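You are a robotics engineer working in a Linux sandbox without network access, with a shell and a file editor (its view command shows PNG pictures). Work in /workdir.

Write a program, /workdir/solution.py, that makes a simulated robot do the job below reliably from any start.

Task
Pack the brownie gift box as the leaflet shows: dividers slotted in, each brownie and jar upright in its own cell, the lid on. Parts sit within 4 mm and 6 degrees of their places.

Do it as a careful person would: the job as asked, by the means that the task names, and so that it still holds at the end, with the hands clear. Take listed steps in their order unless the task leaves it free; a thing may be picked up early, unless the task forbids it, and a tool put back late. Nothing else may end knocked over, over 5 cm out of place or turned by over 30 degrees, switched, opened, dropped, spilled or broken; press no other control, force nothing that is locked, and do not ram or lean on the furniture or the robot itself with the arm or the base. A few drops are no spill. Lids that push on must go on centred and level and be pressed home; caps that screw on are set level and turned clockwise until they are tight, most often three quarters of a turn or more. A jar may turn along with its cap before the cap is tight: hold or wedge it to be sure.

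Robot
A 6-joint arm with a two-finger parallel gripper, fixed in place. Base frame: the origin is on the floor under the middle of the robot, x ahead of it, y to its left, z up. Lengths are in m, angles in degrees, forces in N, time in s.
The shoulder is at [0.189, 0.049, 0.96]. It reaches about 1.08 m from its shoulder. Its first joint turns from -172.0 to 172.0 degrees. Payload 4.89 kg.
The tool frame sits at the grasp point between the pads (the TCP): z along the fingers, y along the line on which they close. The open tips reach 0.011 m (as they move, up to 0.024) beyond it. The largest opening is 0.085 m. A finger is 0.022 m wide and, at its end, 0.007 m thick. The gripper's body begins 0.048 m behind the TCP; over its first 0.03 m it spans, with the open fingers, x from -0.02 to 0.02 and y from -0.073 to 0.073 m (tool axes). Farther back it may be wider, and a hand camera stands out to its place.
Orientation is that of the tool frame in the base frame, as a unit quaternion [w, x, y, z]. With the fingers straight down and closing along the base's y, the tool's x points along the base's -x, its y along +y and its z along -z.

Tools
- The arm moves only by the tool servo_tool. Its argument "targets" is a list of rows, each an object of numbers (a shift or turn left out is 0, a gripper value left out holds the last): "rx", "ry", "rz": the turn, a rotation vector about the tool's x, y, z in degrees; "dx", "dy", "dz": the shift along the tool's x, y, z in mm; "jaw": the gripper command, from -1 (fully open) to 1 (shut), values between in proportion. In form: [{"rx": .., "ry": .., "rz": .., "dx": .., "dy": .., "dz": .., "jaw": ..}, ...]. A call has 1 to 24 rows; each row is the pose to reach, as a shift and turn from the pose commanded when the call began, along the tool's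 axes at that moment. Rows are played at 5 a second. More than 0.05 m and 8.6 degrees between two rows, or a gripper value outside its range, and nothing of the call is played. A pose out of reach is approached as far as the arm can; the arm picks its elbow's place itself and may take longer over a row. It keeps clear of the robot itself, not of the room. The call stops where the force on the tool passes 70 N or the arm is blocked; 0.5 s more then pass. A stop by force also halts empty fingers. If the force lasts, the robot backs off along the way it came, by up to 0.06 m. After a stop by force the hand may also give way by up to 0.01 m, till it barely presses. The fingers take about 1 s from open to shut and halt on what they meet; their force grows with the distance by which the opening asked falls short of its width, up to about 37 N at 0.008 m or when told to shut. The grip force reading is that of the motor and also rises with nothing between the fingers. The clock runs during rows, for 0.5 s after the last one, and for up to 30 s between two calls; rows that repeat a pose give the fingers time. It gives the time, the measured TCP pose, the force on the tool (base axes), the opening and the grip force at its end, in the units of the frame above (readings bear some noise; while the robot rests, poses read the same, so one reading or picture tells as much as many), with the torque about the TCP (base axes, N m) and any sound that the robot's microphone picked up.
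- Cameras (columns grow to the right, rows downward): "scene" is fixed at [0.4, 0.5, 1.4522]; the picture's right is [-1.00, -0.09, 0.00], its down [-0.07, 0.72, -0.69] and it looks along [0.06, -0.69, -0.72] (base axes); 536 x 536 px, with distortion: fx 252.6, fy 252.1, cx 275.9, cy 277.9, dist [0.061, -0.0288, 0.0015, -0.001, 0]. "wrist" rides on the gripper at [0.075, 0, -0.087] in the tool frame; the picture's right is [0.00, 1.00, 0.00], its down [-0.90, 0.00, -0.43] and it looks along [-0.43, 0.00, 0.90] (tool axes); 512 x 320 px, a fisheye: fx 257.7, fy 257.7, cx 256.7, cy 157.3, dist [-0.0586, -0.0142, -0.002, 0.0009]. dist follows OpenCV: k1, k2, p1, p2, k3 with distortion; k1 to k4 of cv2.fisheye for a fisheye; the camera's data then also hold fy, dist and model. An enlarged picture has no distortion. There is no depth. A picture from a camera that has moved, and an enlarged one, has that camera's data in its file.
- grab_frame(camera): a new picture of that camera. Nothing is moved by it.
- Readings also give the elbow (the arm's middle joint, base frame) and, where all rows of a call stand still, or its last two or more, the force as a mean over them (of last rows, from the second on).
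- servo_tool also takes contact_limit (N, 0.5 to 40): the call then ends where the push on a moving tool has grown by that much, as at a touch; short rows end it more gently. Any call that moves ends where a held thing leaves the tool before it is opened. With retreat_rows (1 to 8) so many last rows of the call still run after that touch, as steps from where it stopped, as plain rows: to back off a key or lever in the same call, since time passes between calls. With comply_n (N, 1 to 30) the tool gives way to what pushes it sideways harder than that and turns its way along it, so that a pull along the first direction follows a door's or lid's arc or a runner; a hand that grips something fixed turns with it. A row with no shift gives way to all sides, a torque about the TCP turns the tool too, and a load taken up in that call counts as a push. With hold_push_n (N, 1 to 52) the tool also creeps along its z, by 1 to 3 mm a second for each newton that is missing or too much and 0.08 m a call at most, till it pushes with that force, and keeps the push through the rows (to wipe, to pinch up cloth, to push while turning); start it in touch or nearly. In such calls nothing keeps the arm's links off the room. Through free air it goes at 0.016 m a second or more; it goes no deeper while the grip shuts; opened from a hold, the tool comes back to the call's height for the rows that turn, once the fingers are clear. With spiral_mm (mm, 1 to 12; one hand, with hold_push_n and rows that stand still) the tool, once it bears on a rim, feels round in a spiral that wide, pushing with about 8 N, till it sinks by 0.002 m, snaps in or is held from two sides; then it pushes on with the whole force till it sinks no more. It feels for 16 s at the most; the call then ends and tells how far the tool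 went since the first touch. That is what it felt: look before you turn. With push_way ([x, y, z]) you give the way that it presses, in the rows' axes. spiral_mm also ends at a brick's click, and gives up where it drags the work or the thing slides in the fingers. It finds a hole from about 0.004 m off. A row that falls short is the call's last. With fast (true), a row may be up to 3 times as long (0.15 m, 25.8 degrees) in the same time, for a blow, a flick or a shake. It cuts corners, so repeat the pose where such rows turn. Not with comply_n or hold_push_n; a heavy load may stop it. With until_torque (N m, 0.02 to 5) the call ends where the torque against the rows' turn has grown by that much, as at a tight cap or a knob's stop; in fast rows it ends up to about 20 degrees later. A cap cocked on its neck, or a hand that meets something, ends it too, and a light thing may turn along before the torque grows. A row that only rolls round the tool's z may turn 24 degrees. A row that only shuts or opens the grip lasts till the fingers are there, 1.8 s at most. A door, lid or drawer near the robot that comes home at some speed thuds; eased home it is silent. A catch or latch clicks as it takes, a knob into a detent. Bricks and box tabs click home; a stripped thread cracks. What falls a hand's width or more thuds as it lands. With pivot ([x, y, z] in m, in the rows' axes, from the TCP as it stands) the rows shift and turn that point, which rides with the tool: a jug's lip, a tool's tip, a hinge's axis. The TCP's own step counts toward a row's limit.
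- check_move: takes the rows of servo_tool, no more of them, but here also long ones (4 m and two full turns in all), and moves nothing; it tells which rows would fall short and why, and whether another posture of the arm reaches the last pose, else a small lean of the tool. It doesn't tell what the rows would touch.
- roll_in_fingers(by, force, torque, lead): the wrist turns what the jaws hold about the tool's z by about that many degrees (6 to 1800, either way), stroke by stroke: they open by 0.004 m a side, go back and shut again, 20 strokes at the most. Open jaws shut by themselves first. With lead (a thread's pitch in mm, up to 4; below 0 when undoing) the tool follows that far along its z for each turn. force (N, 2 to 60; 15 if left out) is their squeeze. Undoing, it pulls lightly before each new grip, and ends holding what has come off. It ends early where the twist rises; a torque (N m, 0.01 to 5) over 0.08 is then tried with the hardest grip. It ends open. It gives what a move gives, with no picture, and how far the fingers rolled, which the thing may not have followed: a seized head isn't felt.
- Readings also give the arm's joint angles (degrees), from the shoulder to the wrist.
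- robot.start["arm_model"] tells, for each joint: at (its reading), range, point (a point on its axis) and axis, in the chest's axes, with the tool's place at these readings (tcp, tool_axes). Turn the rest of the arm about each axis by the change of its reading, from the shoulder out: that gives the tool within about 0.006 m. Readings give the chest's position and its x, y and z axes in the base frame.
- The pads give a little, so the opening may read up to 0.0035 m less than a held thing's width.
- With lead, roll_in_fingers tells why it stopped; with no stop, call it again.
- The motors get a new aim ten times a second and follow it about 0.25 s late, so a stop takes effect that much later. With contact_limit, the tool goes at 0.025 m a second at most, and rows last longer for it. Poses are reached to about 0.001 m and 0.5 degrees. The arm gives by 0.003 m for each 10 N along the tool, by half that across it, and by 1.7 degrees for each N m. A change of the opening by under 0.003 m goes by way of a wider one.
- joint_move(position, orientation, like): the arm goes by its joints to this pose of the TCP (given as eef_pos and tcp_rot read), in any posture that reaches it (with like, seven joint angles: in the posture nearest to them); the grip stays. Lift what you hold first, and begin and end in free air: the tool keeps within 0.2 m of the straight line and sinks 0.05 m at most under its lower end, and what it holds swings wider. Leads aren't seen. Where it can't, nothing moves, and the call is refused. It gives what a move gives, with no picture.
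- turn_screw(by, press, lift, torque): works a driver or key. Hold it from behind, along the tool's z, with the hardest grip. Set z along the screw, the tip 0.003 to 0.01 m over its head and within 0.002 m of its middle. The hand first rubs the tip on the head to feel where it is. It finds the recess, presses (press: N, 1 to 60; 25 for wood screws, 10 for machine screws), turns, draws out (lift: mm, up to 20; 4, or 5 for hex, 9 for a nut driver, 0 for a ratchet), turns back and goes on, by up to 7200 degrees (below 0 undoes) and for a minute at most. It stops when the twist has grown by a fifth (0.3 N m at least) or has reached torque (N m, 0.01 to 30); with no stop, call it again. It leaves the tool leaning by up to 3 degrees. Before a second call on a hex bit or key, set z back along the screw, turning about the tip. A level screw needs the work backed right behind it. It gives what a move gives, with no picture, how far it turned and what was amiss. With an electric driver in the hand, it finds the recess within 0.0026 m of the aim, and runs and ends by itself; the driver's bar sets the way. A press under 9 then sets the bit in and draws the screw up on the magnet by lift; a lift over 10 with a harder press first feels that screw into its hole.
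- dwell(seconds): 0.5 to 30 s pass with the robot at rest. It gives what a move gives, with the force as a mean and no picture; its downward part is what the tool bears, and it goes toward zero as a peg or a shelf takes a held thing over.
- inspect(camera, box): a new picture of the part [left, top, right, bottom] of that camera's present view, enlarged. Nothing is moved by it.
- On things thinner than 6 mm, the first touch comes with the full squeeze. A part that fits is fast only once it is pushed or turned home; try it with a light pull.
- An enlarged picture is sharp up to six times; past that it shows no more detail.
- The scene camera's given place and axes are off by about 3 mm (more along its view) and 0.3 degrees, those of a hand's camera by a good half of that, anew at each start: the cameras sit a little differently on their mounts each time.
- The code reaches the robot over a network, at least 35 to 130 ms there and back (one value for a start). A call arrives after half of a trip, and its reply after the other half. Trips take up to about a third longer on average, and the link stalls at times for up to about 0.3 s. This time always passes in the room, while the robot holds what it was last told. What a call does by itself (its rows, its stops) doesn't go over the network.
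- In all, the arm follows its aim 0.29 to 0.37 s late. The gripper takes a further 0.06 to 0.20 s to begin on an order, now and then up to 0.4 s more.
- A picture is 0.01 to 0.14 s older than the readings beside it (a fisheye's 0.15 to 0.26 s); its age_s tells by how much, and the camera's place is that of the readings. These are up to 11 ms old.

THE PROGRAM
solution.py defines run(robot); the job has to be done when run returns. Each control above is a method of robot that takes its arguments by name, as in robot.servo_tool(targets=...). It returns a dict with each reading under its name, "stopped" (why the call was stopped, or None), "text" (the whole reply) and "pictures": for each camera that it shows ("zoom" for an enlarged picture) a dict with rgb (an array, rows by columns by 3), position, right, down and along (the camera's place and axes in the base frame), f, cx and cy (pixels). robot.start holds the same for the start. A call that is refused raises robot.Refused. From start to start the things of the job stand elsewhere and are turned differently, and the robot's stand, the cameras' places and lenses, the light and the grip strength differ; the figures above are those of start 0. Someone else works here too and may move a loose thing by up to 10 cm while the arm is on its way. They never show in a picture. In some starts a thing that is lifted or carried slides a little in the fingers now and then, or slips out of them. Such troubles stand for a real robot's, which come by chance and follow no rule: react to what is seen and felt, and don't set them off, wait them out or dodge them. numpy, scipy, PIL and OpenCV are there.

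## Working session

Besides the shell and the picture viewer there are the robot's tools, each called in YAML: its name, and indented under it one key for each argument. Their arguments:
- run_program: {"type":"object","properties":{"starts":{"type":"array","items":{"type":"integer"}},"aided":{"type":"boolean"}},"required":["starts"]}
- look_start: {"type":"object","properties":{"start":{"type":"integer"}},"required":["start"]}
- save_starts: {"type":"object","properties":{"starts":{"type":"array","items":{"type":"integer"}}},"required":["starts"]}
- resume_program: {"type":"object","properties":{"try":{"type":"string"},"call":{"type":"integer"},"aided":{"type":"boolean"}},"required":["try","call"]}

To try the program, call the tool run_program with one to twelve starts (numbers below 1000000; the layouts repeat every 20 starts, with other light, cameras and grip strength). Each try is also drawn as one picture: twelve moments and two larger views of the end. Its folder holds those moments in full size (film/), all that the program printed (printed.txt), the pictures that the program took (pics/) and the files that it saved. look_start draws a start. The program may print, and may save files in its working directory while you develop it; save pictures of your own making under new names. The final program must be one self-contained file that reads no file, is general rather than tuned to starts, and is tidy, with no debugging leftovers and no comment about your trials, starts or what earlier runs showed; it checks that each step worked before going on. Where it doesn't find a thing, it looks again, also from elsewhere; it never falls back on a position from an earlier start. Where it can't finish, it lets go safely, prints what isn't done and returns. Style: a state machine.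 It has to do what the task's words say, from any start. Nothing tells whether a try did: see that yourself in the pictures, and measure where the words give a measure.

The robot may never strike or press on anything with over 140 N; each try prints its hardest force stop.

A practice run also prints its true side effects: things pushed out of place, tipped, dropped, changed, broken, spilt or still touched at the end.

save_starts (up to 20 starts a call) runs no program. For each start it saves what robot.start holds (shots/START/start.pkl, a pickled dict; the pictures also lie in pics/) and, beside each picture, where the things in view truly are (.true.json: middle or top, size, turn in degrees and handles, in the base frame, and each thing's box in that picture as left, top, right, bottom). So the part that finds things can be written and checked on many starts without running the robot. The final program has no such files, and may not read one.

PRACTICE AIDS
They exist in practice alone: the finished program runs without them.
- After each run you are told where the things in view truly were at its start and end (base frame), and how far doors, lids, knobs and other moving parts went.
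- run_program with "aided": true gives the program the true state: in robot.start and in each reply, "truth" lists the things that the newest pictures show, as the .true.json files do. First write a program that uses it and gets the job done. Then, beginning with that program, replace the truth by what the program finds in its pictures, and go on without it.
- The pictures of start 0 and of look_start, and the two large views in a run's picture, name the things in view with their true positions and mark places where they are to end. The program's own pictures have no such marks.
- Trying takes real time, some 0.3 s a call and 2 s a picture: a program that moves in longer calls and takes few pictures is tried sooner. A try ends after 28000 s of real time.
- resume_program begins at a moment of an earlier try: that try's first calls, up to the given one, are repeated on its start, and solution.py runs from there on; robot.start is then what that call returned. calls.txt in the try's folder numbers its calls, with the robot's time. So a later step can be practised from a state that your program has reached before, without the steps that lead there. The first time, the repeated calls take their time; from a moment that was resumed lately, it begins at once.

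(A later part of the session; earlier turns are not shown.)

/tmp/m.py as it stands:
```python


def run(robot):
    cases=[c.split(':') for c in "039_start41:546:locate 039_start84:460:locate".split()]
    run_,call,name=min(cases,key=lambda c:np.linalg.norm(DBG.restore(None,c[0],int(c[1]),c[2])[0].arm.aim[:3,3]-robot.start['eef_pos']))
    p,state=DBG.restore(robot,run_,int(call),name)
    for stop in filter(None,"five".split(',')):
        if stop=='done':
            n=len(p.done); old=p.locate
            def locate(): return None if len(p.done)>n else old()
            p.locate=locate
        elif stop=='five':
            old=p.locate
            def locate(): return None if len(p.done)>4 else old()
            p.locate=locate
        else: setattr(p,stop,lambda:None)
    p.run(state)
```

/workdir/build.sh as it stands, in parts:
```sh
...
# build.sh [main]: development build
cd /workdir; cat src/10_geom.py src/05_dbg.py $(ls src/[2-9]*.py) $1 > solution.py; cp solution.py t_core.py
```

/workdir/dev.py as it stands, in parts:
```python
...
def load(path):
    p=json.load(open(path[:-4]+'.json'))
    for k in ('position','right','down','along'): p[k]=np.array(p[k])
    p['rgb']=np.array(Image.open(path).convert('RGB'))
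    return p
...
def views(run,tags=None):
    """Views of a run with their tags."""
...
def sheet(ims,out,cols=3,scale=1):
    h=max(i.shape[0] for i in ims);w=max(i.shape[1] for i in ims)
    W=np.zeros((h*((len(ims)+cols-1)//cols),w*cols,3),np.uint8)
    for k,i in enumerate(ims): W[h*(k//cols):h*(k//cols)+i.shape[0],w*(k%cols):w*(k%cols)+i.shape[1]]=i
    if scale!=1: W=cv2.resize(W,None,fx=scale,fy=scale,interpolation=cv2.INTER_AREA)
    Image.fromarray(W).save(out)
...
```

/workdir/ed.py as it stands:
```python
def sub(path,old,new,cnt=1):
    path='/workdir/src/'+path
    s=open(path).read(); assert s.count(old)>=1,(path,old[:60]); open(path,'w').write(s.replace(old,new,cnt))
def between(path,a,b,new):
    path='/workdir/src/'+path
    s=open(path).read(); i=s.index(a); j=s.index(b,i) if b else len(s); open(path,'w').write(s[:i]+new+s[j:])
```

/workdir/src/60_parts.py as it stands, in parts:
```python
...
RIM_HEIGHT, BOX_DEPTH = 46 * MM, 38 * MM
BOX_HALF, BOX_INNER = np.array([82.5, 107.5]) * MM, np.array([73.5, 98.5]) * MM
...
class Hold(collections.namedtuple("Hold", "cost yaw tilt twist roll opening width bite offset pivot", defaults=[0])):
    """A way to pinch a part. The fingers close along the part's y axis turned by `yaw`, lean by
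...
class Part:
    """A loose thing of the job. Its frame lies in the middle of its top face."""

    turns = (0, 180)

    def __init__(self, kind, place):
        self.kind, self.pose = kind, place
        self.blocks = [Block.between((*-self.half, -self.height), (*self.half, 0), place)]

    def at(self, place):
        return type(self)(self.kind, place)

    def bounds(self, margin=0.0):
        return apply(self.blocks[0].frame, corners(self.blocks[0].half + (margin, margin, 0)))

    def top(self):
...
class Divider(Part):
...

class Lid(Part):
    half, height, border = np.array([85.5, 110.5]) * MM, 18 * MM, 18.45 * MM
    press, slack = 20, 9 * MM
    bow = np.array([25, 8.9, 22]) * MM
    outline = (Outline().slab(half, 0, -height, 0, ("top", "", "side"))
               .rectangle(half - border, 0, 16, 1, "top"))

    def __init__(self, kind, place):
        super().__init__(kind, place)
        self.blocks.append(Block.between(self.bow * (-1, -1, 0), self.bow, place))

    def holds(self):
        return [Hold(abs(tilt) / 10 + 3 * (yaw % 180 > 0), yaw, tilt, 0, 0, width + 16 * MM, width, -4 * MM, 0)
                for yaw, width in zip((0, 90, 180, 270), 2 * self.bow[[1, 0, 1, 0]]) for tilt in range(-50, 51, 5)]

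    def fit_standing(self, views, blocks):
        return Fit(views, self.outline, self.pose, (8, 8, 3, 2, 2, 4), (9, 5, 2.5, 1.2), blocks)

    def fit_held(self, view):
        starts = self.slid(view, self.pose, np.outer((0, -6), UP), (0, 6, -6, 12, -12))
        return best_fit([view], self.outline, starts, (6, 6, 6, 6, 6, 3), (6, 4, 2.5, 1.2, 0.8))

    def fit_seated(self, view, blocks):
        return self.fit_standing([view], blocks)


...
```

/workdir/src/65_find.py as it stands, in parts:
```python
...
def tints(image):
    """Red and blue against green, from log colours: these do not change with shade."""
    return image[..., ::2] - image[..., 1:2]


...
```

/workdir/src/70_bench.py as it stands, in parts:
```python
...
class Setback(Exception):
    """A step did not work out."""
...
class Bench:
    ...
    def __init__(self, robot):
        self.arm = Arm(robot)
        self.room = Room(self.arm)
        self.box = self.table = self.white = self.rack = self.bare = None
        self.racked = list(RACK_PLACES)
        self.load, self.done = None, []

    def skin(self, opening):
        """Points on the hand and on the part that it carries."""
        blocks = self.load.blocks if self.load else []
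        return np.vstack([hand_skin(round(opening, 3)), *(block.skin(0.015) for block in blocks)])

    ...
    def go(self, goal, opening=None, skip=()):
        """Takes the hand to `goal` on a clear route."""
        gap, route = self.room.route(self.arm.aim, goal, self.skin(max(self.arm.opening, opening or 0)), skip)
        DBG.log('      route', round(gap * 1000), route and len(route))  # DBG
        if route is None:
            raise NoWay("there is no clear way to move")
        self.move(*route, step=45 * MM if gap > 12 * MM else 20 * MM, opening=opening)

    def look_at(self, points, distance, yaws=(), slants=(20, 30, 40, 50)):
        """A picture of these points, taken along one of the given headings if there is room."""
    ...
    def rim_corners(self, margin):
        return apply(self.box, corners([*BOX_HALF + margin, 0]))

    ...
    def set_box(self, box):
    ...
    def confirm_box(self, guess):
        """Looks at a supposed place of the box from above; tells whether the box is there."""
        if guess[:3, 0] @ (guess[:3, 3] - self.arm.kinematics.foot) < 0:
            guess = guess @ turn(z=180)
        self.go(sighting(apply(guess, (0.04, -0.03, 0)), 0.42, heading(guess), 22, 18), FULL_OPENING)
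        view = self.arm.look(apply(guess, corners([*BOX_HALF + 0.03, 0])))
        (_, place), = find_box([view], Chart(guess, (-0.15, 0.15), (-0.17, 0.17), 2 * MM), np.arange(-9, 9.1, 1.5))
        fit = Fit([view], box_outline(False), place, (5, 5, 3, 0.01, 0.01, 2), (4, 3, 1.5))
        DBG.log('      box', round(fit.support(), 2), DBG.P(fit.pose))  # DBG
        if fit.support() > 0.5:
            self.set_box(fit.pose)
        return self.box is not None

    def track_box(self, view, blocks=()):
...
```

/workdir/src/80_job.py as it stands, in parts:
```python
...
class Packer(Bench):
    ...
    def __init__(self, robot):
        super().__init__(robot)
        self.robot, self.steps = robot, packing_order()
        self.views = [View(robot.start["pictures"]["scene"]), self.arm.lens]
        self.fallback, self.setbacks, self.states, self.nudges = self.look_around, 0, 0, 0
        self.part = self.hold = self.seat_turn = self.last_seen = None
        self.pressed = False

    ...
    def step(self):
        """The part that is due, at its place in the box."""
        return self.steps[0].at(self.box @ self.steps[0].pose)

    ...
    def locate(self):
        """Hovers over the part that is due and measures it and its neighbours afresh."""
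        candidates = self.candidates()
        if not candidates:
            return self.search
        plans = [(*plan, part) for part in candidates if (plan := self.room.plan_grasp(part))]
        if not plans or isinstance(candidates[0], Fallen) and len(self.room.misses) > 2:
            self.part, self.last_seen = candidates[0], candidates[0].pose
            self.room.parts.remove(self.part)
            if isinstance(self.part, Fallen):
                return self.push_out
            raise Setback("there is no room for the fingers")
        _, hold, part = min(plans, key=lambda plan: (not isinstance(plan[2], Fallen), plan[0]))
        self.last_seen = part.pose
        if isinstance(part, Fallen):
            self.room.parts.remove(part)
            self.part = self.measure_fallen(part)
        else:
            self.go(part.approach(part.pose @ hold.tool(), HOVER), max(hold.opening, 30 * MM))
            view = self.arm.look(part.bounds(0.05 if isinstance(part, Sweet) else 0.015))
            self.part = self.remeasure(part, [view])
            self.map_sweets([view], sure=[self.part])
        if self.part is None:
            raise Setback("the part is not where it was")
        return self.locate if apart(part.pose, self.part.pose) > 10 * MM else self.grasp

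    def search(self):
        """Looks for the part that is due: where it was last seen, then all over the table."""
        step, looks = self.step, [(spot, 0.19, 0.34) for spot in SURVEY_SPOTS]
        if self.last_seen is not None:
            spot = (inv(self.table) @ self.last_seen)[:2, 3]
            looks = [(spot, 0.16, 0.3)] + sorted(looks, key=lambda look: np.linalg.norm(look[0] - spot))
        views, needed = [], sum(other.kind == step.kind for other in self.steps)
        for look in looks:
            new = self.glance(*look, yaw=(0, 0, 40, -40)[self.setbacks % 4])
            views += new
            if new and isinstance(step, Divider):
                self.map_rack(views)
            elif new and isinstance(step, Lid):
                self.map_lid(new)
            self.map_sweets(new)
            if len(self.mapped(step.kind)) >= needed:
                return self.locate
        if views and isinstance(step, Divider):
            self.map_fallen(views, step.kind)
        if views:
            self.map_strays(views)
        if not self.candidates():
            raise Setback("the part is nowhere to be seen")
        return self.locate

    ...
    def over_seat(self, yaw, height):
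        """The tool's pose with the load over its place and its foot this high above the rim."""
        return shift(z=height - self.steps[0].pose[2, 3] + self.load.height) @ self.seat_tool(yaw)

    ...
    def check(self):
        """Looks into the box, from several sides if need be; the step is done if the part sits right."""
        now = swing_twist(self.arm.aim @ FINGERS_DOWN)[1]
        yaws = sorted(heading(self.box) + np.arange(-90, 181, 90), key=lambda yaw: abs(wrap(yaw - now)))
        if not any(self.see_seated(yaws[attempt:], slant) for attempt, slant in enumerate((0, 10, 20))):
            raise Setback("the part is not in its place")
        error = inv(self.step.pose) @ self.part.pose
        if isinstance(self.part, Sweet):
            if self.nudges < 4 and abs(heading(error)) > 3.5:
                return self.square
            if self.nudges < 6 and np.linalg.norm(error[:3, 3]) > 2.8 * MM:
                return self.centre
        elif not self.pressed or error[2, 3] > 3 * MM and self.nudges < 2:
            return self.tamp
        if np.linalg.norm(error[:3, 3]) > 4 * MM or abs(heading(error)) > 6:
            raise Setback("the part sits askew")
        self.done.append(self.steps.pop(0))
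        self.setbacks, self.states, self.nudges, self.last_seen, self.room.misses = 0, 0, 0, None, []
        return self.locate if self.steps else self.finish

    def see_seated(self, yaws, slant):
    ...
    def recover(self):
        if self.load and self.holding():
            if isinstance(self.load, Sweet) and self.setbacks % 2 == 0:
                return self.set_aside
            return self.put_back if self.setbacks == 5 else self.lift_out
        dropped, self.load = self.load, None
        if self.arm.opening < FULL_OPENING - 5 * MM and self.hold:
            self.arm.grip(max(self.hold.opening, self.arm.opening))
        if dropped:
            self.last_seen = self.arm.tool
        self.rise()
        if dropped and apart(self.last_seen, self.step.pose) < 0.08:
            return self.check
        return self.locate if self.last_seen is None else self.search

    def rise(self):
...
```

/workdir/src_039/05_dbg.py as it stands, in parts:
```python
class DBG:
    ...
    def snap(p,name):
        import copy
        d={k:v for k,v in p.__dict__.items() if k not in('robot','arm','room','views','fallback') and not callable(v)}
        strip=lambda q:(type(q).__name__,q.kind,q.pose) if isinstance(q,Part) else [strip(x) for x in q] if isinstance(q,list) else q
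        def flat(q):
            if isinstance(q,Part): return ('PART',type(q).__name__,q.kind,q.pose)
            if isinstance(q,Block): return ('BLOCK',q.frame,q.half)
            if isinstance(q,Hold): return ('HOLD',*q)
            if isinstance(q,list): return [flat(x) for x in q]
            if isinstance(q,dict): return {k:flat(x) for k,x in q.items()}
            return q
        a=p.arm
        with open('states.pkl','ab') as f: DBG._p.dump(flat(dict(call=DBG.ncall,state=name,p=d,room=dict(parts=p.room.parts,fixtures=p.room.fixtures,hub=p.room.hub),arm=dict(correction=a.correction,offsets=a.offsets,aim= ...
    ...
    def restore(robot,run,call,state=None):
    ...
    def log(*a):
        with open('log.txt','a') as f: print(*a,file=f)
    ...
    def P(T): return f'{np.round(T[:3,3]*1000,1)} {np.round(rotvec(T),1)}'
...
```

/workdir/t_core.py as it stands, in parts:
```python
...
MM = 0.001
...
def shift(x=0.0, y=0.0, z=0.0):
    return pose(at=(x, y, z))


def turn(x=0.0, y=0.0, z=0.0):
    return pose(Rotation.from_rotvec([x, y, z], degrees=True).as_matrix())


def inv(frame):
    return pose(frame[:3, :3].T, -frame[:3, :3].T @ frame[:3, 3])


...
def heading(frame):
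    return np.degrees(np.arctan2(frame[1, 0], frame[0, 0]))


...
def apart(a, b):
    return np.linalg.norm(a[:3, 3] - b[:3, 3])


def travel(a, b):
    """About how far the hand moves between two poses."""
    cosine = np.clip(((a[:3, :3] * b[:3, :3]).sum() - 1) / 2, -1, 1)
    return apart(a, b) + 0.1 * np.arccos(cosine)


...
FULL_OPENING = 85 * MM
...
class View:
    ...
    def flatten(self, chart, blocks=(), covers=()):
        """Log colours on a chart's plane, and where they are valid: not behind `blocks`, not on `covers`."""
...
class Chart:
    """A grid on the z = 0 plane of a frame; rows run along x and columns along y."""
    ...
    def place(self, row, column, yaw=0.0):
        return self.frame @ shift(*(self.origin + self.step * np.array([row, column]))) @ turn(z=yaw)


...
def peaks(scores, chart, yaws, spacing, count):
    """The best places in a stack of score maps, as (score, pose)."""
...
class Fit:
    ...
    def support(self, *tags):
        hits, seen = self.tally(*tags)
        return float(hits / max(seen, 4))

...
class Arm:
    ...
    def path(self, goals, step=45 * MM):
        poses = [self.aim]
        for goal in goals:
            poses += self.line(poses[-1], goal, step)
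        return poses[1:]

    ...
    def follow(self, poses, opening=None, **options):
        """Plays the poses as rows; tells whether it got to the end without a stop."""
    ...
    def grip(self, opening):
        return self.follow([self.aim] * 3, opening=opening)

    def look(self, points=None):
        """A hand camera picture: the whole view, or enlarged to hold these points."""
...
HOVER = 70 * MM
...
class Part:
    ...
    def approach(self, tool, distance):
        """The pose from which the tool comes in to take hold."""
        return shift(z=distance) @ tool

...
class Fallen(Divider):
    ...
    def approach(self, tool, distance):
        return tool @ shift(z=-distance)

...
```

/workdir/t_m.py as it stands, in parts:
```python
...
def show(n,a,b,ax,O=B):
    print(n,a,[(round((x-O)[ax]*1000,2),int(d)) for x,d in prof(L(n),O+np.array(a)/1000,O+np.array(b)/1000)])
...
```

View /workdir/v/a.png

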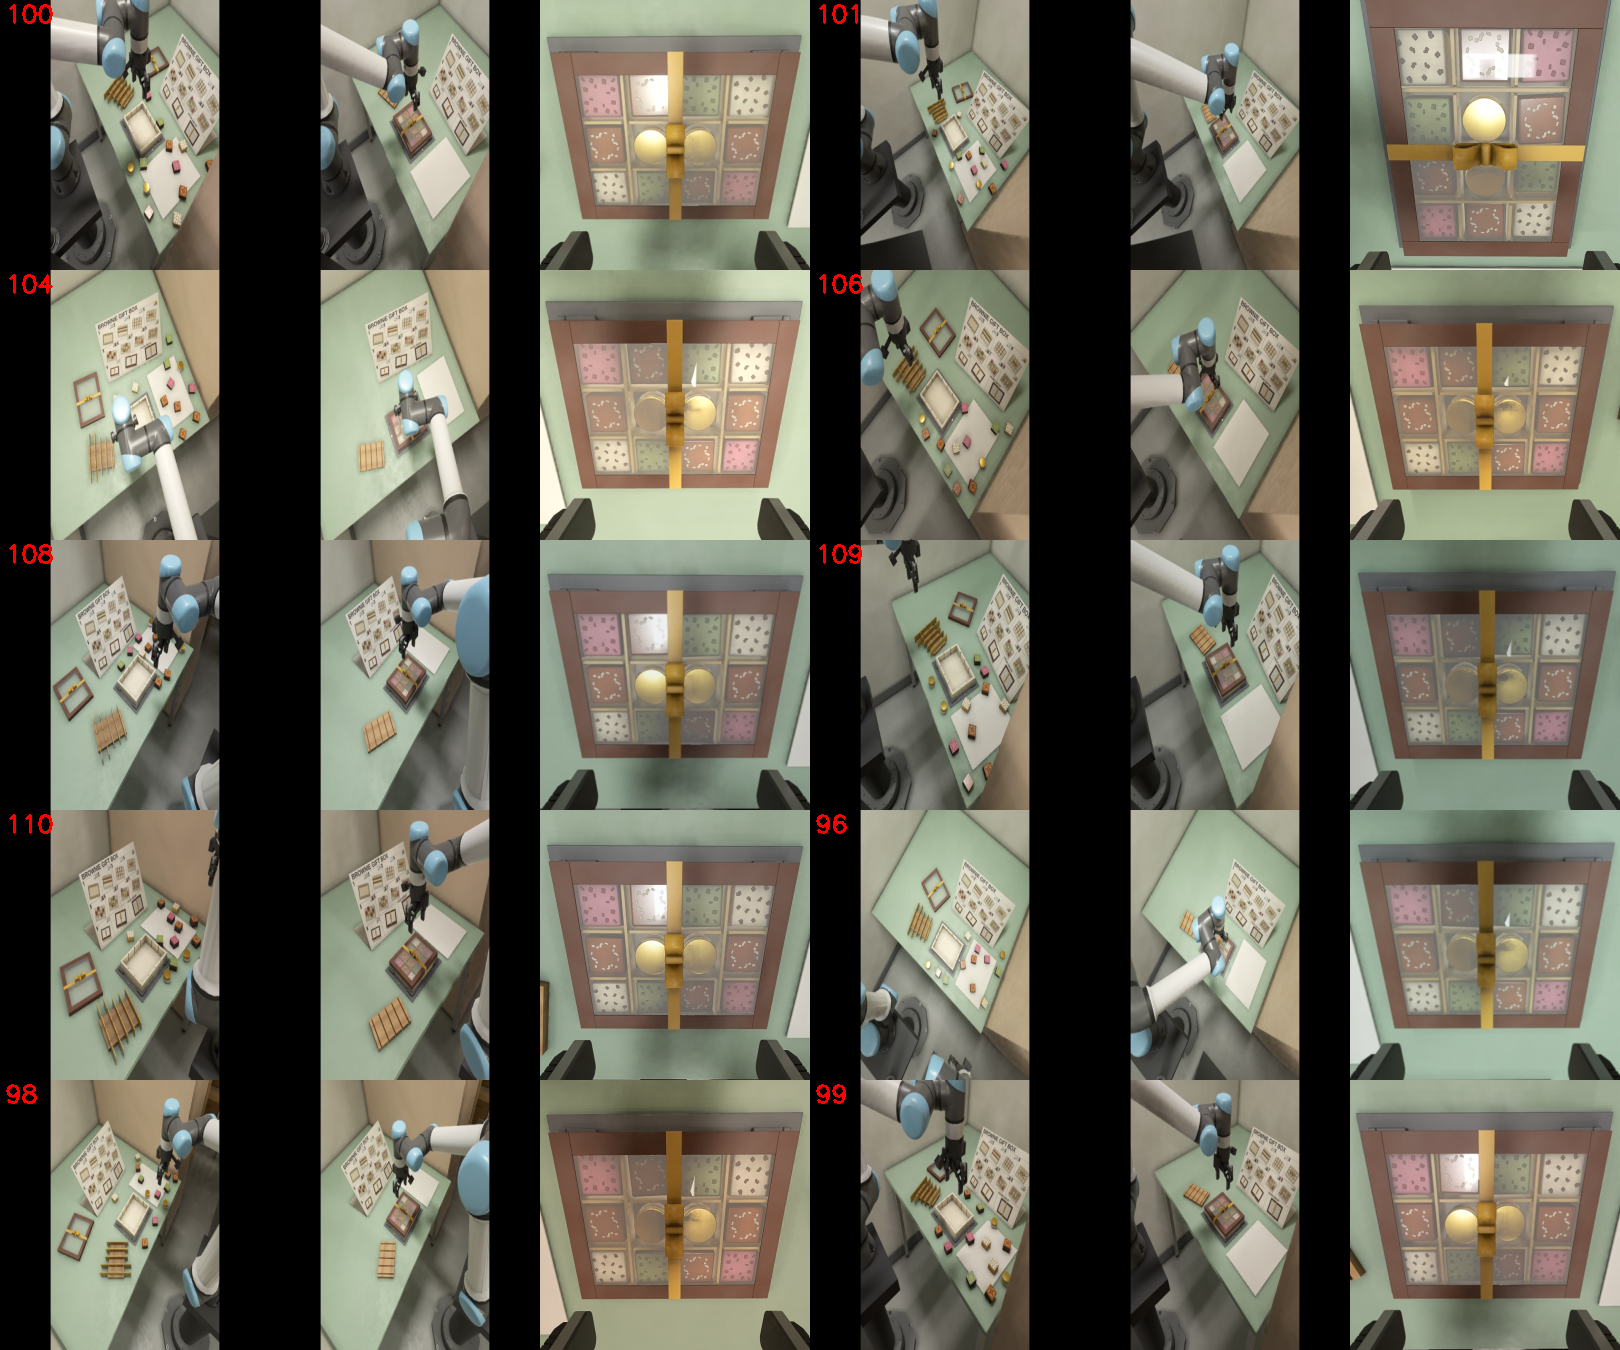

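```bash
cd /workdir && cp -r src src_045 && python - <<'EOF'
from ed import *
# parts
sub('60_parts.py','''    turns = (0, 180)

    def __init__(self, kind, place):
        self.kind, self.pose = kind, place''','''    turns = (0, 180)
    play = 3.5 * MM  # by how much the opening may differ from a hold's width

    def __init__(self, kind, place):
        self.kind, self.pose = kind, place''')
sub('60_parts.py','''class Lid(Part):''','''class Lodged(Toppled):
    """A sweet that has dropped onto the box in an unknown attitude. Its frame lies a little above
    the dividers, with y across the narrow way of its outline."""

    play, bite = 14 * MM, 6 * MM

    def holds(self):
        return [Hold(cost, yaw + side, 0, 0, 0, 75 * MM, 42 * MM, self.bite, 0)
                for cost, yaw in enumerate((0, 90, 45, -45)) for side in (0, 180)]

    def squeeze(self, hold):
        return hold.width - self.play - 2 * MM


class Lid(Part):''')
# find
open('/workdir/src/65_find.py','a').write('''

def find_lodged(before, after, box, kind):
    """A sweet at the patch of the box in which two views from the same place differ, or None."""
    chart = Chart(box, (-0.11, 0.11), (-0.135, 0.135), MM)
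    (old, old_valid), (new, new_valid) = before.flatten(chart), after.flatten(chart)
    change = cv2.blur(new - old, (3, 3))
    changed = (np.abs(tints(change)).max(-1) > 0.1) | (np.abs(change).min(-1) > 0.5)
    changed = cv2.morphologyEx((changed & old_valid & new_valid).astype(np.float32), cv2.MORPH_OPEN, np.ones((5, 5)))
    share = cv2.blur(changed, (35, 35)) * (np.abs(chart.local[..., :2]) < BOX_HALF).all(-1)
    (score, place), = peaks(share[None], chart, [0], 0.1, 1)
    DBG.log('      lodged', before.n, after.n, round(score, 2), DBG.P(inv(box) @ place))  # DBG
    if score < 0.4:
        return None
    patch = chart.local[(changed > 0) & (np.linalg.norm(chart.points - place[:3, 3], axis=-1) < 36 * MM)]
    middle, size, yaw = cv2.minAreaRect(patch[:, :2].astype(np.float32))
    height = Divider.height - BOX_DEPTH + MM + Lodged.bite
    DBG.log('      patch', np.round(np.array([*middle, *size]) * 1000), round(yaw))  # DBG
    return Lodged(kind, box @ shift(*middle, height) @ turn(z=yaw + 90 * (size[0] < size[1])))
''')
sub('70_bench.py','''        self.box = self.table = self.white = self.rack = self.bare = None
''','''        self.box = self.table = self.white = self.rack = self.bare = None
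        self.box_view = self.packed_view = None  # the last picture of the box, and that of the last finished step
''')
sub('70_bench.py','''        if fit.support() > 0.5:
            self.set_box(fit.pose)

    def map_fixtures''','''        self.box_view = view
        if fit.support() > 0.5:
            self.set_box(fit.pose)

    def map_fixtures''')
sub('80_job.py','''        self.done.append(self.steps.pop(0))
''','''        self.done.append(self.steps.pop(0))
        self.packed_view = self.box_view
''')
sub('80_job.py','''    def search(self):''','''    def scan_box(self):
        """Compares the box with how it looked after the last step, in case the sweet has dropped onto it."""
        self.room.parts = [part for part in self.room.parts if not isinstance(part, Lodged)]
        self.go(self.packed_view.tool, FULL_OPENING)
        self.part = find_lodged(self.packed_view, self.arm.look(self.rim_corners(25 * MM)), self.box, self.step.kind)
        if self.part is None:
            return self.search
        self.room.parts.append(self.part)
        return self.grasp

    def search(self):''')
sub('80_job.py','''        return abs(self.arm.opening - self.hold.width) < min(3.5 * MM, self.hold.width / 2) \\
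            and self.arm.reply["finger_force"] > 4''','''        play = min((self.load or self.part).play, self.hold.width / 2)
        return abs(self.arm.opening - self.hold.width) < play and self.arm.reply["finger_force"] > 4''')
sub('80_job.py','''        return self.locate if self.last_seen is None else self.search
''','''        if self.last_seen is None:
            return self.locate
        return self.scan_box if isinstance(self.step, Sweet) and apart(self.last_seen, self.box) < 0.25 else self.search
''')
sub('05_dbg.py',"('robot','arm','room','views','fallback')","('robot','arm','room','views','fallback','box_view','packed_view')")
EOF
cat > /tmp/stg.py <<'EOF'


class Stager(Packer):
    """Practice only: lets each sweet go once on its way over the box."""
    staged = ()
    def carry(self):
        n = len(self.done)
        if n not in self.staged and type(self.load) is Sweet and not self.hold.roll:
            self.staged += (n,)
            rng = np.random.default_rng(int(abs(self.box[0, 3]) * 1e7) + n + SEED)
            goal = min((self.over_seat(y, 25 * MM) for y in self.step.turns), key=lambda t: travel(t, self.arm.aim))
            gap, route = self.room.route(self.arm.aim, goal, self.skin(self.arm.opening))
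            poses = self.arm.path(route); poses += [poses[-1]] * 2
            over = [i for i, p in enumerate(poses[:-1]) if (np.abs((inv(self.box) @ p)[:2, 3]) < BOX_HALF + 0.01).all()]
            k = over[int(rng.random() ** 1.5 * len(over))]
            if k > 8:
                self.arm.follow(poses[:k - 8]); poses = poses[k - 8:]; k = 8
            poses = poses[:k + 3]
            rows = self.arm.rows(poses)
            for row in rows[k:]: row['jaw'] = float(1 - 2 * (self.hold.width + 5 * MM) / FULL_OPENING)
            self.arm.reply = self.robot.servo_tool(targets=rows); self.arm.aim = self.arm.tool
            self.arm.grip(self.hold.width + 12 * MM)
            r = self.robot.grab_frame(camera='wrist')
            near = [(t['name'], t) for t in r.get('truth', [])]
            DBG.log('STAGED', n, k, DBG.P(inv(self.box) @ poses[k]))
            raise Setback("staged drop")
        return super().carry()
    def locate(self):
        if len(self.done) >= 17:
            return self.finish
        return super().locate()


def run(robot):
    cases=[c.split(':') for c in CASES.split()]
    run_,call,name=min(cases,key=lambda c:np.linalg.norm(DBG.restore(None,c[0],int(c[1]),c[2])[0].arm.aim[:3,3]-robot.start['eef_pos']))
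    p,state=DBG.restore(robot,run_,int(call),name)
    p.__class__=Stager; p.fallback=p.recover
    p.run(getattr(p,name))
EOF
cp /tmp/stg.py main_lodge.py
python - <<'EOF'
import json,glob
t=json.load(open(glob.glob('/workdir/shots/0/pics/*wrist*.true.json')[0])); print(str(t)[:500])
EOF
for r in 96 98 99 106 110; do echo $r $(grep -E '^check short' runs/045_start$r/log.txt | tail -1); done
```

```text
{'time_s': 0.0, 'things': [{'name': 'long gold divider', 'centre': [0.525, 0.299, 0.762], 'size': [0.206, 0.003, 0.035], 'yaw': 18.0, 'tilt': 0, 'foot_top_z': [0.745, 0.78], 'box': [479, 142, 495, 206]}, {'name': 'long gold divider', 'centre': [0.536, 0.265, 0.762], 'size': [0.206, 0.003, 0.035], 'yaw': 18.0, 'tilt': 0, 'foot_top_z': [0.745, 0.78], 'box': [473, 146, 489, 211]}, {'name': 'short gold divider', 'centre': [0.548, 0.231, 0.762], 'size': [0.156, 0.003, 0.035], 'yaw': 18.0, 'tilt': 0, 
96 check short #156
98 check short #152
99 check short #161
106 check short #152
110 check short #160
```

```bash
cd /workdir && python - <<'EOF'
from ed import *
sub('80_job.py','''        if isinstance(self.part, Fallen):
            self.go(self.part.approach(tool, HOVER), hold.opening)''','''        if isinstance(self.part, (Fallen, Lodged)):
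            self.go(self.part.approach(tool, HOVER), hold.opening)''')
EOF
cat > lodge.sh <<'EOF'
#!/bin/bash
seed=$1; shift
(cat main_lodge.py; echo "SEED=$seed; CASES='$*'") > /tmp/m.py; ./build.sh /tmp/m.py
EOF
chmod +x lodge.sh; ./lodge.sh 0 045_start96:156:check 045_start98:152:check 045_start99:161:check 045_start106:152:check 045_start110:160:check
```

```text
(no output)
```

resume_program:
  try: "045_start98"
  call: 152
  aided: true

```text
start 98: the program ran to its end; ended at 1358 s after 875 calls; force stops 0; side effects: none; picture: runs/046_start98/film.png
truly, at the start (base frame, m): long gold divider middle [0.581, 0.279, 0.762], turned 34.0 degrees; long gold divider middle [0.601, 0.249, 0.762], turned 34.0 degrees; short gold divider middle [0.622, 0.22, 0.762], turned 34.0 degrees; short gold divider middle [0.642, 0.19, 0.762], turned 34.0 degrees; short gold divider middle [0.662, 0.16, 0.762], turned 34.0 degrees; toffee sauce jar middle [0.486, -0.247, 0.757], turned 48.0 degrees; toffee sauce jar middle [0.643, -0.219, 0.763], turned -95.0 degrees; toffee brownie middle [0.57, -0.458, 0.755], turned 172.0 degrees; toffee brownie middle [0.5, 0.044, 0.755], turned 129.0 degrees; toffee brownie middle [0.5, -0.469, 0.755], turned -61.0 degrees; toffee brownie middle [0.83, -0.347, 0.761], turned 41.0 degrees; pistachio brownie middle [0.753, -0.284, 0.761], turned 89.0 degrees; pistachio brownie middle [0.528, -0.359, 0.76], turned 90.0 degrees; raspberry brownie middle [0.571, -0.268, 0.761], turned 93.0 degrees; raspberry brownie middle [0.501, -0.107, 0.755], turned -145.0 degrees; blondie middle [0.89, -0.43, 0.755], turned 58.0 degrees
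truly, at the end (base frame, m): long gold divider middle [0.635, -0.04, 0.765], turned 90.0 degrees; long gold divider middle [0.685, -0.04, 0.765], turned 90.0 degrees; short gold divider middle [0.66, -0.04, 0.765], turned 0.0 degrees; short gold divider middle [0.66, -0.09, 0.765], turned 0.0 degrees; short gold divider middle [0.661, 0.01, 0.765], turned 0.0 degrees; toffee sauce jar middle [0.66, -0.065, 0.765], turned 45.0 degrees; toffee sauce jar middle [0.662, -0.014, 0.765], turned -96.0 degrees; toffee brownie middle [0.661, 0.035, 0.763], turned -177.0 degrees; toffee brownie middle [0.71, -0.015, 0.763], turned -1.0 degrees; toffee brownie middle [0.651, -0.136, 0.801], turned -88.0 degrees; toffee brownie middle [0.61, -0.066, 0.763], turned 180.0 degrees; pistachio brownie middle [0.753, -0.284, 0.761], turned 89.0 degrees; pistachio brownie middle [0.528, -0.359, 0.76], turned 90.0 degrees; raspberry brownie middle [0.571, -0.268, 0.761], turned 93.0 degrees; raspberry brownie middle [0.497, -0.104, 0.755], turned -147.0 degrees; blondie middle [0.89, -0.43, 0.755], turned 58.0 degrees
Not done: toffee brownie, pistachio brownie, pistachio brownie, raspberry brownie, raspberry brownie, blondie, blondie, lid
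```

```bash
cd /workdir; cat > lg.sh <<'EOF'
#!/bin/bash
d=$(ls -d runs/$1* | tail -1); echo $d
grep -E '^(grasp|search|set_aside|give_up|finish|scan_box) .*#|SETBACK|STAGED|lodged|patch|SEAT|toppled' $d/log.txt | grep -v 'staged drop' | sed -E 's/ +/ /g; s/^(grasp|search|set_aside|scan_box) [a-z]+ #/\1#/; s/ None \[.*//; s/\] \[.*/]/; s/the fingers did not close on the part/NOCLOSE/; s/SETBACK [0-9.]+/SB/' | awk '/STAGED/{printf "\n"} {printf "%s | ", $0} END{print ""}' | cut -c1-${2:-700}
EOF
chmod +x lg.sh; ./lg.sh '*_start98'
```

```text
runs/046_start98
SEAT 220 shor 1.0 -0.3 -0.1 0  | grasp#161 | 
STAGED 5 4 [-75. -75.4 70. ] | scan_box#173 |  lodged 1 3 0.0 [-110. -135. 0.] | search#176 |  toppled [('jar', 0.57, 27, 176), ('brownie', 0.32, -9, 90)] | grasp#216 | SEAT 324 jar 1.0 1.6 0.7 0  | grasp#242 | set_aside#249 | grasp#262 | set_aside#269 | grasp#281 | 
STAGED 6 3 [ 79.4 108.6 68.5] | scan_box#293 |  lodged 17 21 0.0 [-110. -135. 0.] | search#296 | SB search jar the part is nowhere to be seen | scan_box#325 |  lodged 17 29 0.0 [-110. -135. 0.] | search#328 |  toppled [('jar', 0.74, 55, 90), ('brownie', 0.34, -7, 92)] | grasp#369 | set_aside#376 | grasp#388 | SEAT 578 jar 0.7 0.0 -1.2 0  | grasp#417 | 
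STAGED 7 5 [14.8 33.9 65.1] | SEAT 599 toff 0.6 -1.0 0.5 0 UNNAMED | SEAT 604 toff 0.8 -3.4 0.2 0 UNNAMED | SEAT 606 toff 0.6 -2.2 -1.2 0 UNNAMED | SB check toffee the part is not in its place | scan_box#445 |  lodged 44 52 0.98 [ 2. 40. 0.] |  patch [-2. 45. 47. 54.] 12 | grasp#448 | set_aside#456 | grasp#471 | SEAT 664 toff 0.8 1.1 0.4 0  | grasp#499 | 
STAGED 8 8 [-41.7 -35.5 67. ] | SEAT 686 toff 0.9 0.4 0.6 0 UNNAMED | SEAT 691 toff 0.3 0.5 2.8 0 UNNAMED | SEAT 699 toff 0.3 0.0 -1.7 -1 UNNAMED | SB check toffee the part is not in its place | scan_box#528 |  lodged 57 65 0.98 [-24. -83. 0.] |  patch [-28. -74. 53. 52.] 0 | grasp#531 | set_aside#539 | grasp#553 | SEAT 764 toff 0.9 -0.6 -2.0 0  | grasp#581 | 
STAGED 9 8 [-28.2 -85.6 68.2] | scan_box#597 |  lodged 70 72 0.39 [ -36. -107. 0.] | search#600 | grasp#612 | SEAT 836 toff 1.0 0.7 -0.4 3  | grasp#640 | 
STAGED 10 8 [ -5.2 -81. 68.8] | SEAT 872 toff 0.6 0.2 0.3 0 UNNAMED | SEAT 877 toff 0.4 -2.7 0.3 0  | SEAT 884 toff 0.4 1.5 0.5 0 UNNAMED | SB check toffee the part is not in its place | scan_box#681 |  lodged 78 86 0.0 [-110. -135. 0.] | search#685 | SB search toffee the part is nowhere to be seen | scan_box#714 |  lodged 78 94 0.0 [-110. -135. 0.] | search#717 |  toppled [('jar', 0.15, -35, 92), ('brownie', 0.26, -17, 89)] | SB search toffee the part is nowhere to be seen | scan_box#754 |  lodged 78 104 0.0 [-110. -135. 0.] | search#757 | SB search toffee the part is nowhere to be seen | scan_box#786 |  lodged 78 112 0.0 [-110. -135. 0.] | search#789 | SB search toffee the part is nowhere 
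```

```bash
cd /workdir; cat dev.py | head -60; cat t_fb.py | head -30
```

```text
import numpy as np, cv2, json, pickle, glob
from PIL import Image
def load(path):
    p=json.load(open(path[:-4]+'.json'))
    for k in ('position','right','down','along'): p[k]=np.array(p[k])
    p['rgb']=np.array(Image.open(path).convert('RGB'))
    return p
def proj(p,X):
    X=np.asarray(X,float)
    R=np.array([p['right'],p['down'],p['along']])
    c=(X-p['position'])@R.T
    m=p.get('model')
    f=p['f'];fy=p.get('fy',f)
    if m=='fisheye':
        r=np.hypot(c[...,0],c[...,1])+1e-12;th=np.arctan2(r,c[...,2]);k=p['dist']
        td=th*(1+k[0]*th**2+k[1]*th**4+k[2]*th**6+k[3]*th**8)
        x,y=c[...,0]/r*td,c[...,1]/r*td
        x=np.where(th<1.15,x,99)
    else:
        z=np.maximum(c[...,2],1e-6)
        x,y=c[...,0]/z,c[...,1]/z
        if m=='radial':
            k1,k2,p1,p2,k3=p['dist'];r2=x*x+y*y;g=1+k1*r2+k2*r2**2+k3*r2**3
            x,y=np.where(r2<2.5,x*g+2*p1*x*y+p2*(r2+2*x*x),99),y*g+p1*(r2+2*y*y)+2*p2*x*y
    return np.stack([f*x+p['cx'],fy*y+p['cy']],-1)
def ortho(p,z,x0,x1,y0,y1,res):
    xs=np.arange(x1,x0,-res);ys=np.arange(y1,y0,-res)
    X,Y=np.meshgrid(xs,ys,indexing='ij')
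    uv=proj(p,np.stack([X,Y,np.full_like(X,z)],-1)).astype(np.float32)
    return cv2.remap(p['rgb'],uv[...,0],uv[...,1],cv2.INTER_LINEAR)
def scatter(groups,out,xr,yr,size=800):
    from PIL import ImageDraw
    im=Image.new('RGB',(size,size),'white'); d=ImageDraw.Draw(im)
    cols=['red','green','blue','orange','magenta','black','cyan','brown','gray','purple','olive','teal','gold']
    f=lambda x,y:((x-xr[0])/(xr[1]-xr[0])*size,size-(y-yr[0])/(yr[1]-yr[0])*size)
    for t in np.arange(-3,3,.2):
        d.line([f(t,yr[0]),f(t,yr[1])],fill='#ddd'); d.line([f(xr[0],t),f(xr[1],t)],fill='#ddd')
        d.text((f(t,0)[0],size-12),f'{t:.1f}',fill='black'); d.text((0,f(0,t)[1]),f'{t:.1f}',fill='black')
    for k,(n,L) in enumerate(groups.items()):
        for x,y in L: u,v=f(x,y); d.ellipse([u-2,v-2,u+2,v+2],fill=cols[k%13])
        d.text((40,10+12*k),n,fill=cols[k%13])
    im.save(out)
def views(run,tags=None):
    """Views of a run with their tags."""
    import t_core as C
    metas=[]
    with open(f'{run}/views.pkl','rb') as f:
        while True:
            try: metas.append(pickle.load(f))
            except EOFError: break
    if tags: metas=[m for m in metas if m['tag'] in tags or m['n'] in tags]
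    ims={}
    for p in sorted(glob.glob(f'{run}/pics/*.png')):
        a=np.array(Image.open(p).convert('RGB')); ims[int(a.astype(int).sum())]=(a,p)
    out=[]
    for m in metas:
        if m['key'] not in ims: continue
        v=C.View(dict(m['pic'],rgb=ims[m['key']][0]),m['correction'],m['opening']); v.tag=m['tag']; v.n=m['n']; v.path=ims[m['key']][1]; v.meta=m
        out.append(v)
    return out
from dev import *; from t_core import *
import sys,re
ims=[]
for arg in sys.argv[1:]:
    run,_,k=arg.partition(':'); L=open(f'runs/{run}/log.txt').read()
    ms=list(re.finditer(r'anyhow (\[.*?\]) .*?\[(.*?)\] \[(.*?)\]',L)); m=ms[int(k or -1)]
    kind=re.findall(r'^(?:locate|search) (\w+)',L[:m.start()],re.M)[-1]
    f=lambda s:np.array(s.split(),float)
    P=pose(Rotation.from_rotvec(f(m[3]),degrees=True).as_matrix(),f(m[2])/1000); q=Fallen(kind,P)
    ims+=[draw(v,[(q.outline,P,(255,0,0))]) for v in views(f'runs/{run}',tuple(eval(m[1])))][:3:2]
sheet(ims,'v/a.png',4,.9)
```

```bash
cd /workdir && cat > t_lg.py <<'EOF'
from dev import *; from t_core import *
import sys,re
ims=[]
for arg in sys.argv[1:]:
    run,_,ks=arg.partition(':'); L=open(f'runs/{run}/log.txt').read()
    pairs=[tuple(map(int,m)) for m in re.findall(r'lodged (\d+) (\d+)',L)]
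    pairs=[pairs[int(k)] for k in ks.split(',')] if ks else pairs
    box=pickle.load(open(f'runs/{run}/box.pkl','rb'))[0]
    V={v.n:v for v in views(f'runs/{run}',tuple({n for p in pairs for n in p}))}
    for a,b in pairs:
        ch=Chart(box,(-0.11,0.11),(-0.135,0.135),MM)
        (o,ov),(n,nv)=V[a].flatten(ch),V[b].flatten(ch)
        c=cv2.blur(n-o,(3,3)); m=(np.abs(tints(c)).max(-1)>0.1)|(np.abs(c).min(-1)>0.5)
        f=lambda x,v:np.clip((np.exp(x)-8)*np.where(v,1,.4)[...,None],0,255).astype(np.uint8)
        M=np.dstack([m*255,cv2.morphologyEx((m&ov&nv).astype(np.float32),cv2.MORPH_OPEN,np.ones((5,5)))*255,(~(ov&nv))*160]).astype(np.uint8)
        ims.append(np.hstack([f(o,ov),f(n,nv),M]))
sheet(ims,'v/a.png',2,1)
EOF
python t_lg.py 046_start98:0,1,3,4,5,6
```

```text
(no output)
```

View /workdir/v/a.png

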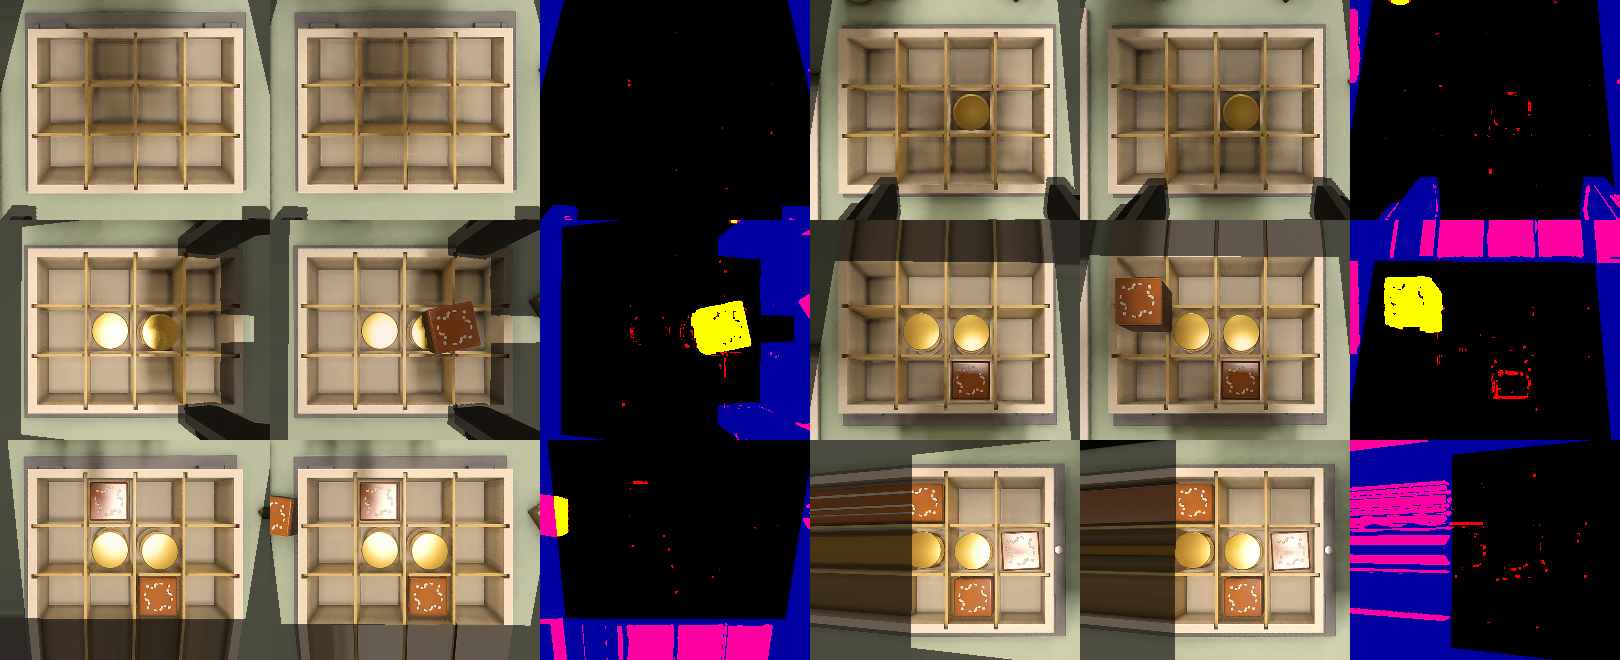

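```bash
cd /workdir && python - <<'EOF'
from ed import *
sub('70_bench.py','''        self.box = self.table = self.white = self.rack = self.bare = None
        self.box_view = self.packed_view = None  # the last picture of the box, and that of the last finished step
''','''        self.box = self.table = self.white = self.rack = self.bare = None
''')
sub('70_bench.py','''        self.box_view = view
''','')
sub('80_job.py','''        self.packed_view = self.box_view
''','')
sub('80_job.py','''self.part = self.hold = self.seat_turn = self.last_seen = None''','''self.part = self.hold = self.seat_turn = self.last_seen = self.overview = None''')
sub('80_job.py','''        return self.locate if self.steps else self.finish
''','''        if not self.steps:
            return self.finish
        return self.record_box if isinstance(self.step, Sweet) else self.locate

    def record_box(self):
        """Takes a picture of the whole box, against which a dropped sweet will show."""
        self.overview = self.look_at(self.rim_corners(35 * MM), 0.29, [heading(self.box)], (5, 15, 25))
        return self.locate
''')
between('80_job.py','''    def scan_box(self):''','''    def search(self):''','''    def scan_box(self):
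        """Compares the box with how it looked after the last step, in case the sweet has dropped onto it."""
        self.room.parts = [part for part in self.room.parts if not isinstance(part, Lodged)]
        self.go(self.overview.tool, FULL_OPENING)
        self.part = find_lodged(self.overview, self.arm.look(self.rim_corners(35 * MM)), self.box, self.step.kind)
        if self.part is None:
            return self.search
        self.room.parts.append(self.part)
        return self.grasp

''')
sub('80_job.py','''        return self.scan_box if isinstance(self.step, Sweet) and apart(self.last_seen, self.box) < 0.25 else self.search
''','''        return self.scan_box if self.overview and apart(self.last_seen, self.box) < 0.3 else self.search
''')
sub('80_job.py','''self.setbacks, self.states, self.nudges, self.last_seen, self.room.misses = 0, 0, 0, None, []
''','''self.setbacks = self.states = self.nudges = 0
        self.last_seen, self.overview, self.room.misses = None, None, []
''')
between('65_find.py','''def find_lodged(''',None,'''def find_lodged(before, after, box, kind):
    """A sweet at the patch of the box in which two views from the same place differ, or None."""
    chart = Chart(box @ shift(z=8 * MM), (-0.12, 0.12), (-0.145, 0.145), MM)
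    (old, old_valid), (new, new_valid) = before.flatten(chart), after.flatten(chart)
    change = cv2.blur(new - old, (3, 3))
    changed = (np.abs(tints(change)).max(-1) > 0.1) | (np.abs(change).min(-1) > 0.5)
    changed = cv2.morphologyEx((changed & old_valid & new_valid).astype(np.float32), cv2.MORPH_OPEN, np.ones((5, 5)))
    share = cv2.blur(changed, (35, 35)) * (np.abs(chart.local[..., :2]) < BOX_HALF).all(-1)
    (score, place), = peaks(share[None], chart, [0], 0.1, 1)
    DBG.log('      lodged', before.n, after.n, round(score, 2), DBG.P(inv(box) @ place))  # DBG
    if score < 0.3:
        return None
    patch = chart.local[(changed > 0) & (np.linalg.norm(chart.points - place[:3, 3], axis=-1) < 40 * MM)]
    middle, size, yaw = cv2.minAreaRect(patch[:, :2].astype(np.float32))
    place = shift(*middle, Divider.height - BOX_DEPTH + MM + Lodged.bite) @ turn(z=yaw + 90 * (size[0] < size[1]))
    DBG.log('      patch', np.round(np.array([*middle, *size]) * 1000), round(yaw))  # DBG
    return Lodged(kind, box @ place) if (np.abs(middle) < BOX_HALF + 5 * MM).all() else None
''')
sub('05_dbg.py',"'box_view','packed_view')","'overview')")
EOF
sed -i 's/Chart(box,(-0.11,0.11),(-0.135,0.135),MM)/Chart(box@shift(z=.008),(-0.12,0.12),(-0.145,0.145),MM)/' t_lg.py
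sed -i 's/    p.__class__=Stager; p.fallback=p.recover/    p.__class__=Stager; p.fallback=p.recover; globals().update(MOST_SETBACKS=7)/' main_lodge.py
./lodge.sh 0 045_start96:156:check 045_start98:152:check 045_start99:161:check 045_start106:152:check 045_start110:160:check
```

```text
(no output)
```

resume_program:
  try: "045_start98"
  call: 152
  aided: true

```text
start 98: the program ran to its end; ended at 530 s after 226 calls; force stops 0; side effects: none; picture: runs/047_start98/film.png
truly, at the start (base frame, m): long gold divider middle [0.581, 0.279, 0.762], turned 34.0 degrees; long gold divider middle [0.601, 0.249, 0.762], turned 34.0 degrees; short gold divider middle [0.622, 0.22, 0.762], turned 34.0 degrees; short gold divider middle [0.642, 0.19, 0.762], turned 34.0 degrees; short gold divider middle [0.662, 0.16, 0.762], turned 34.0 degrees; toffee sauce jar middle [0.486, -0.247, 0.757], turned 48.0 degrees; toffee sauce jar middle [0.643, -0.219, 0.763], turned -95.0 degrees; toffee brownie middle [0.57, -0.458, 0.755], turned 172.0 degrees; toffee brownie middle [0.5, 0.044, 0.755], turned 129.0 degrees; toffee brownie middle [0.5, -0.469, 0.755], turned -61.0 degrees; toffee brownie middle [0.83, -0.347, 0.761], turned 41.0 degrees; pistachio brownie middle [0.753, -0.284, 0.761], turned 89.0 degrees; pistachio brownie middle [0.528, -0.359, 0.76], turned 90.0 degrees; raspberry brownie middle [0.571, -0.268, 0.761], turned 93.0 degrees; raspberry brownie middle [0.501, -0.107, 0.755], turned -145.0 degrees; blondie middle [0.89, -0.43, 0.755], turned 58.0 degrees
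truly, at the end (base frame, m): long gold divider middle [0.634, -0.041, 0.765], turned 90.0 degrees; long gold divider middle [0.684, -0.041, 0.765], turned 90.0 degrees; short gold divider middle [0.658, -0.041, 0.765], turned 0.0 degrees; short gold divider middle [0.658, -0.091, 0.765], turned 0.0 degrees; short gold divider middle [0.658, 0.009, 0.765], turned 0.0 degrees; toffee sauce jar middle [0.66, -0.015, 0.765], turned 50.0 degrees; toffee sauce jar middle [0.705, 0.03, 0.767], turned -1.0 degrees; toffee brownie middle [0.57, -0.458, 0.755], turned 172.0 degrees; toffee brownie middle [0.5, 0.044, 0.755], turned 129.0 degrees; pistachio brownie middle [0.528, -0.359, 0.76], turned 90.0 degrees; raspberry brownie middle [0.571, -0.268, 0.761], turned 93.0 degrees; raspberry brownie middle [0.501, -0.107, 0.755], turned -145.0 degrees; blondie middle [0.89, -0.43, 0.755], turned 58.0 degrees; blondie middle [0.862, -0.045, 0.755], turned 82.0 degrees; brown box lid middle [0.952, 0.293, 0.759], turned 108.0 degrees; cream gift box middle [0.659, -0.041, 0.765], turned -90.0 degrees
Not done: jar, toffee brownie, toffee brownie, toffee brownie, toffee brownie, pistachio brownie, pistachio brownie, raspberry brownie, raspberry brownie, blondie, blondie, lid
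```

```bash
cd /workdir; ./lg.sh '*_start98' 600
```

```text
runs/047_start98
SEAT 220 shor 1.0 0.0 -0.1 0  | grasp#165 | 
STAGED 5 2 [ -9.2 -97.6 72.8] | scan_box#177 |  lodged 2 4 0.0 [-120. -145. 8.] | search#180 |  toppled [('jar', 0.51, 17, 177), ('brownie', 0.28, -11, 175)] | grasp#220 | SEAT 323 jar 0.9 1.4 1.8 0  | grasp#250 | set_aside#257 | grasp#271 | set_aside#278 | grasp#290 | 
STAGED 6 4 [59.9 75.3 70.4] | scan_box#302 |  lodged 19 23 0.73 [43. 67. 8.] |  patch [43. 71. 46. 39.] 90 | grasp#305 | SB grasp jar NOCLOSE | scan_box#314 |  lodged 19 24 0.73 [42. 66. 8.] |  patch [43. 71. 46. 39.] 90 | grasp#317 | SB grasp jar NOCLOSE | scan_box#327 |  lodged 19 25 0.73 [43. 66. 8.] |  patch [43. 71. 38. 45.] 0 | grasp#330 | SB grasp jar NOCLOSE | scan_box#340 |  lodged 19 26 0.72 [43. 69. 8.] |  patch [43. 72. 38. 46.] 0 | grasp#343 | SB grasp jar NOCLOSE | scan_box#353 |  lodged 19 27 0.72 [42. 66. 8.] |  patch [43. 72. 46. 37.] 90 | grasp#356 | SB grasp jar NOCLOSE | sc
```

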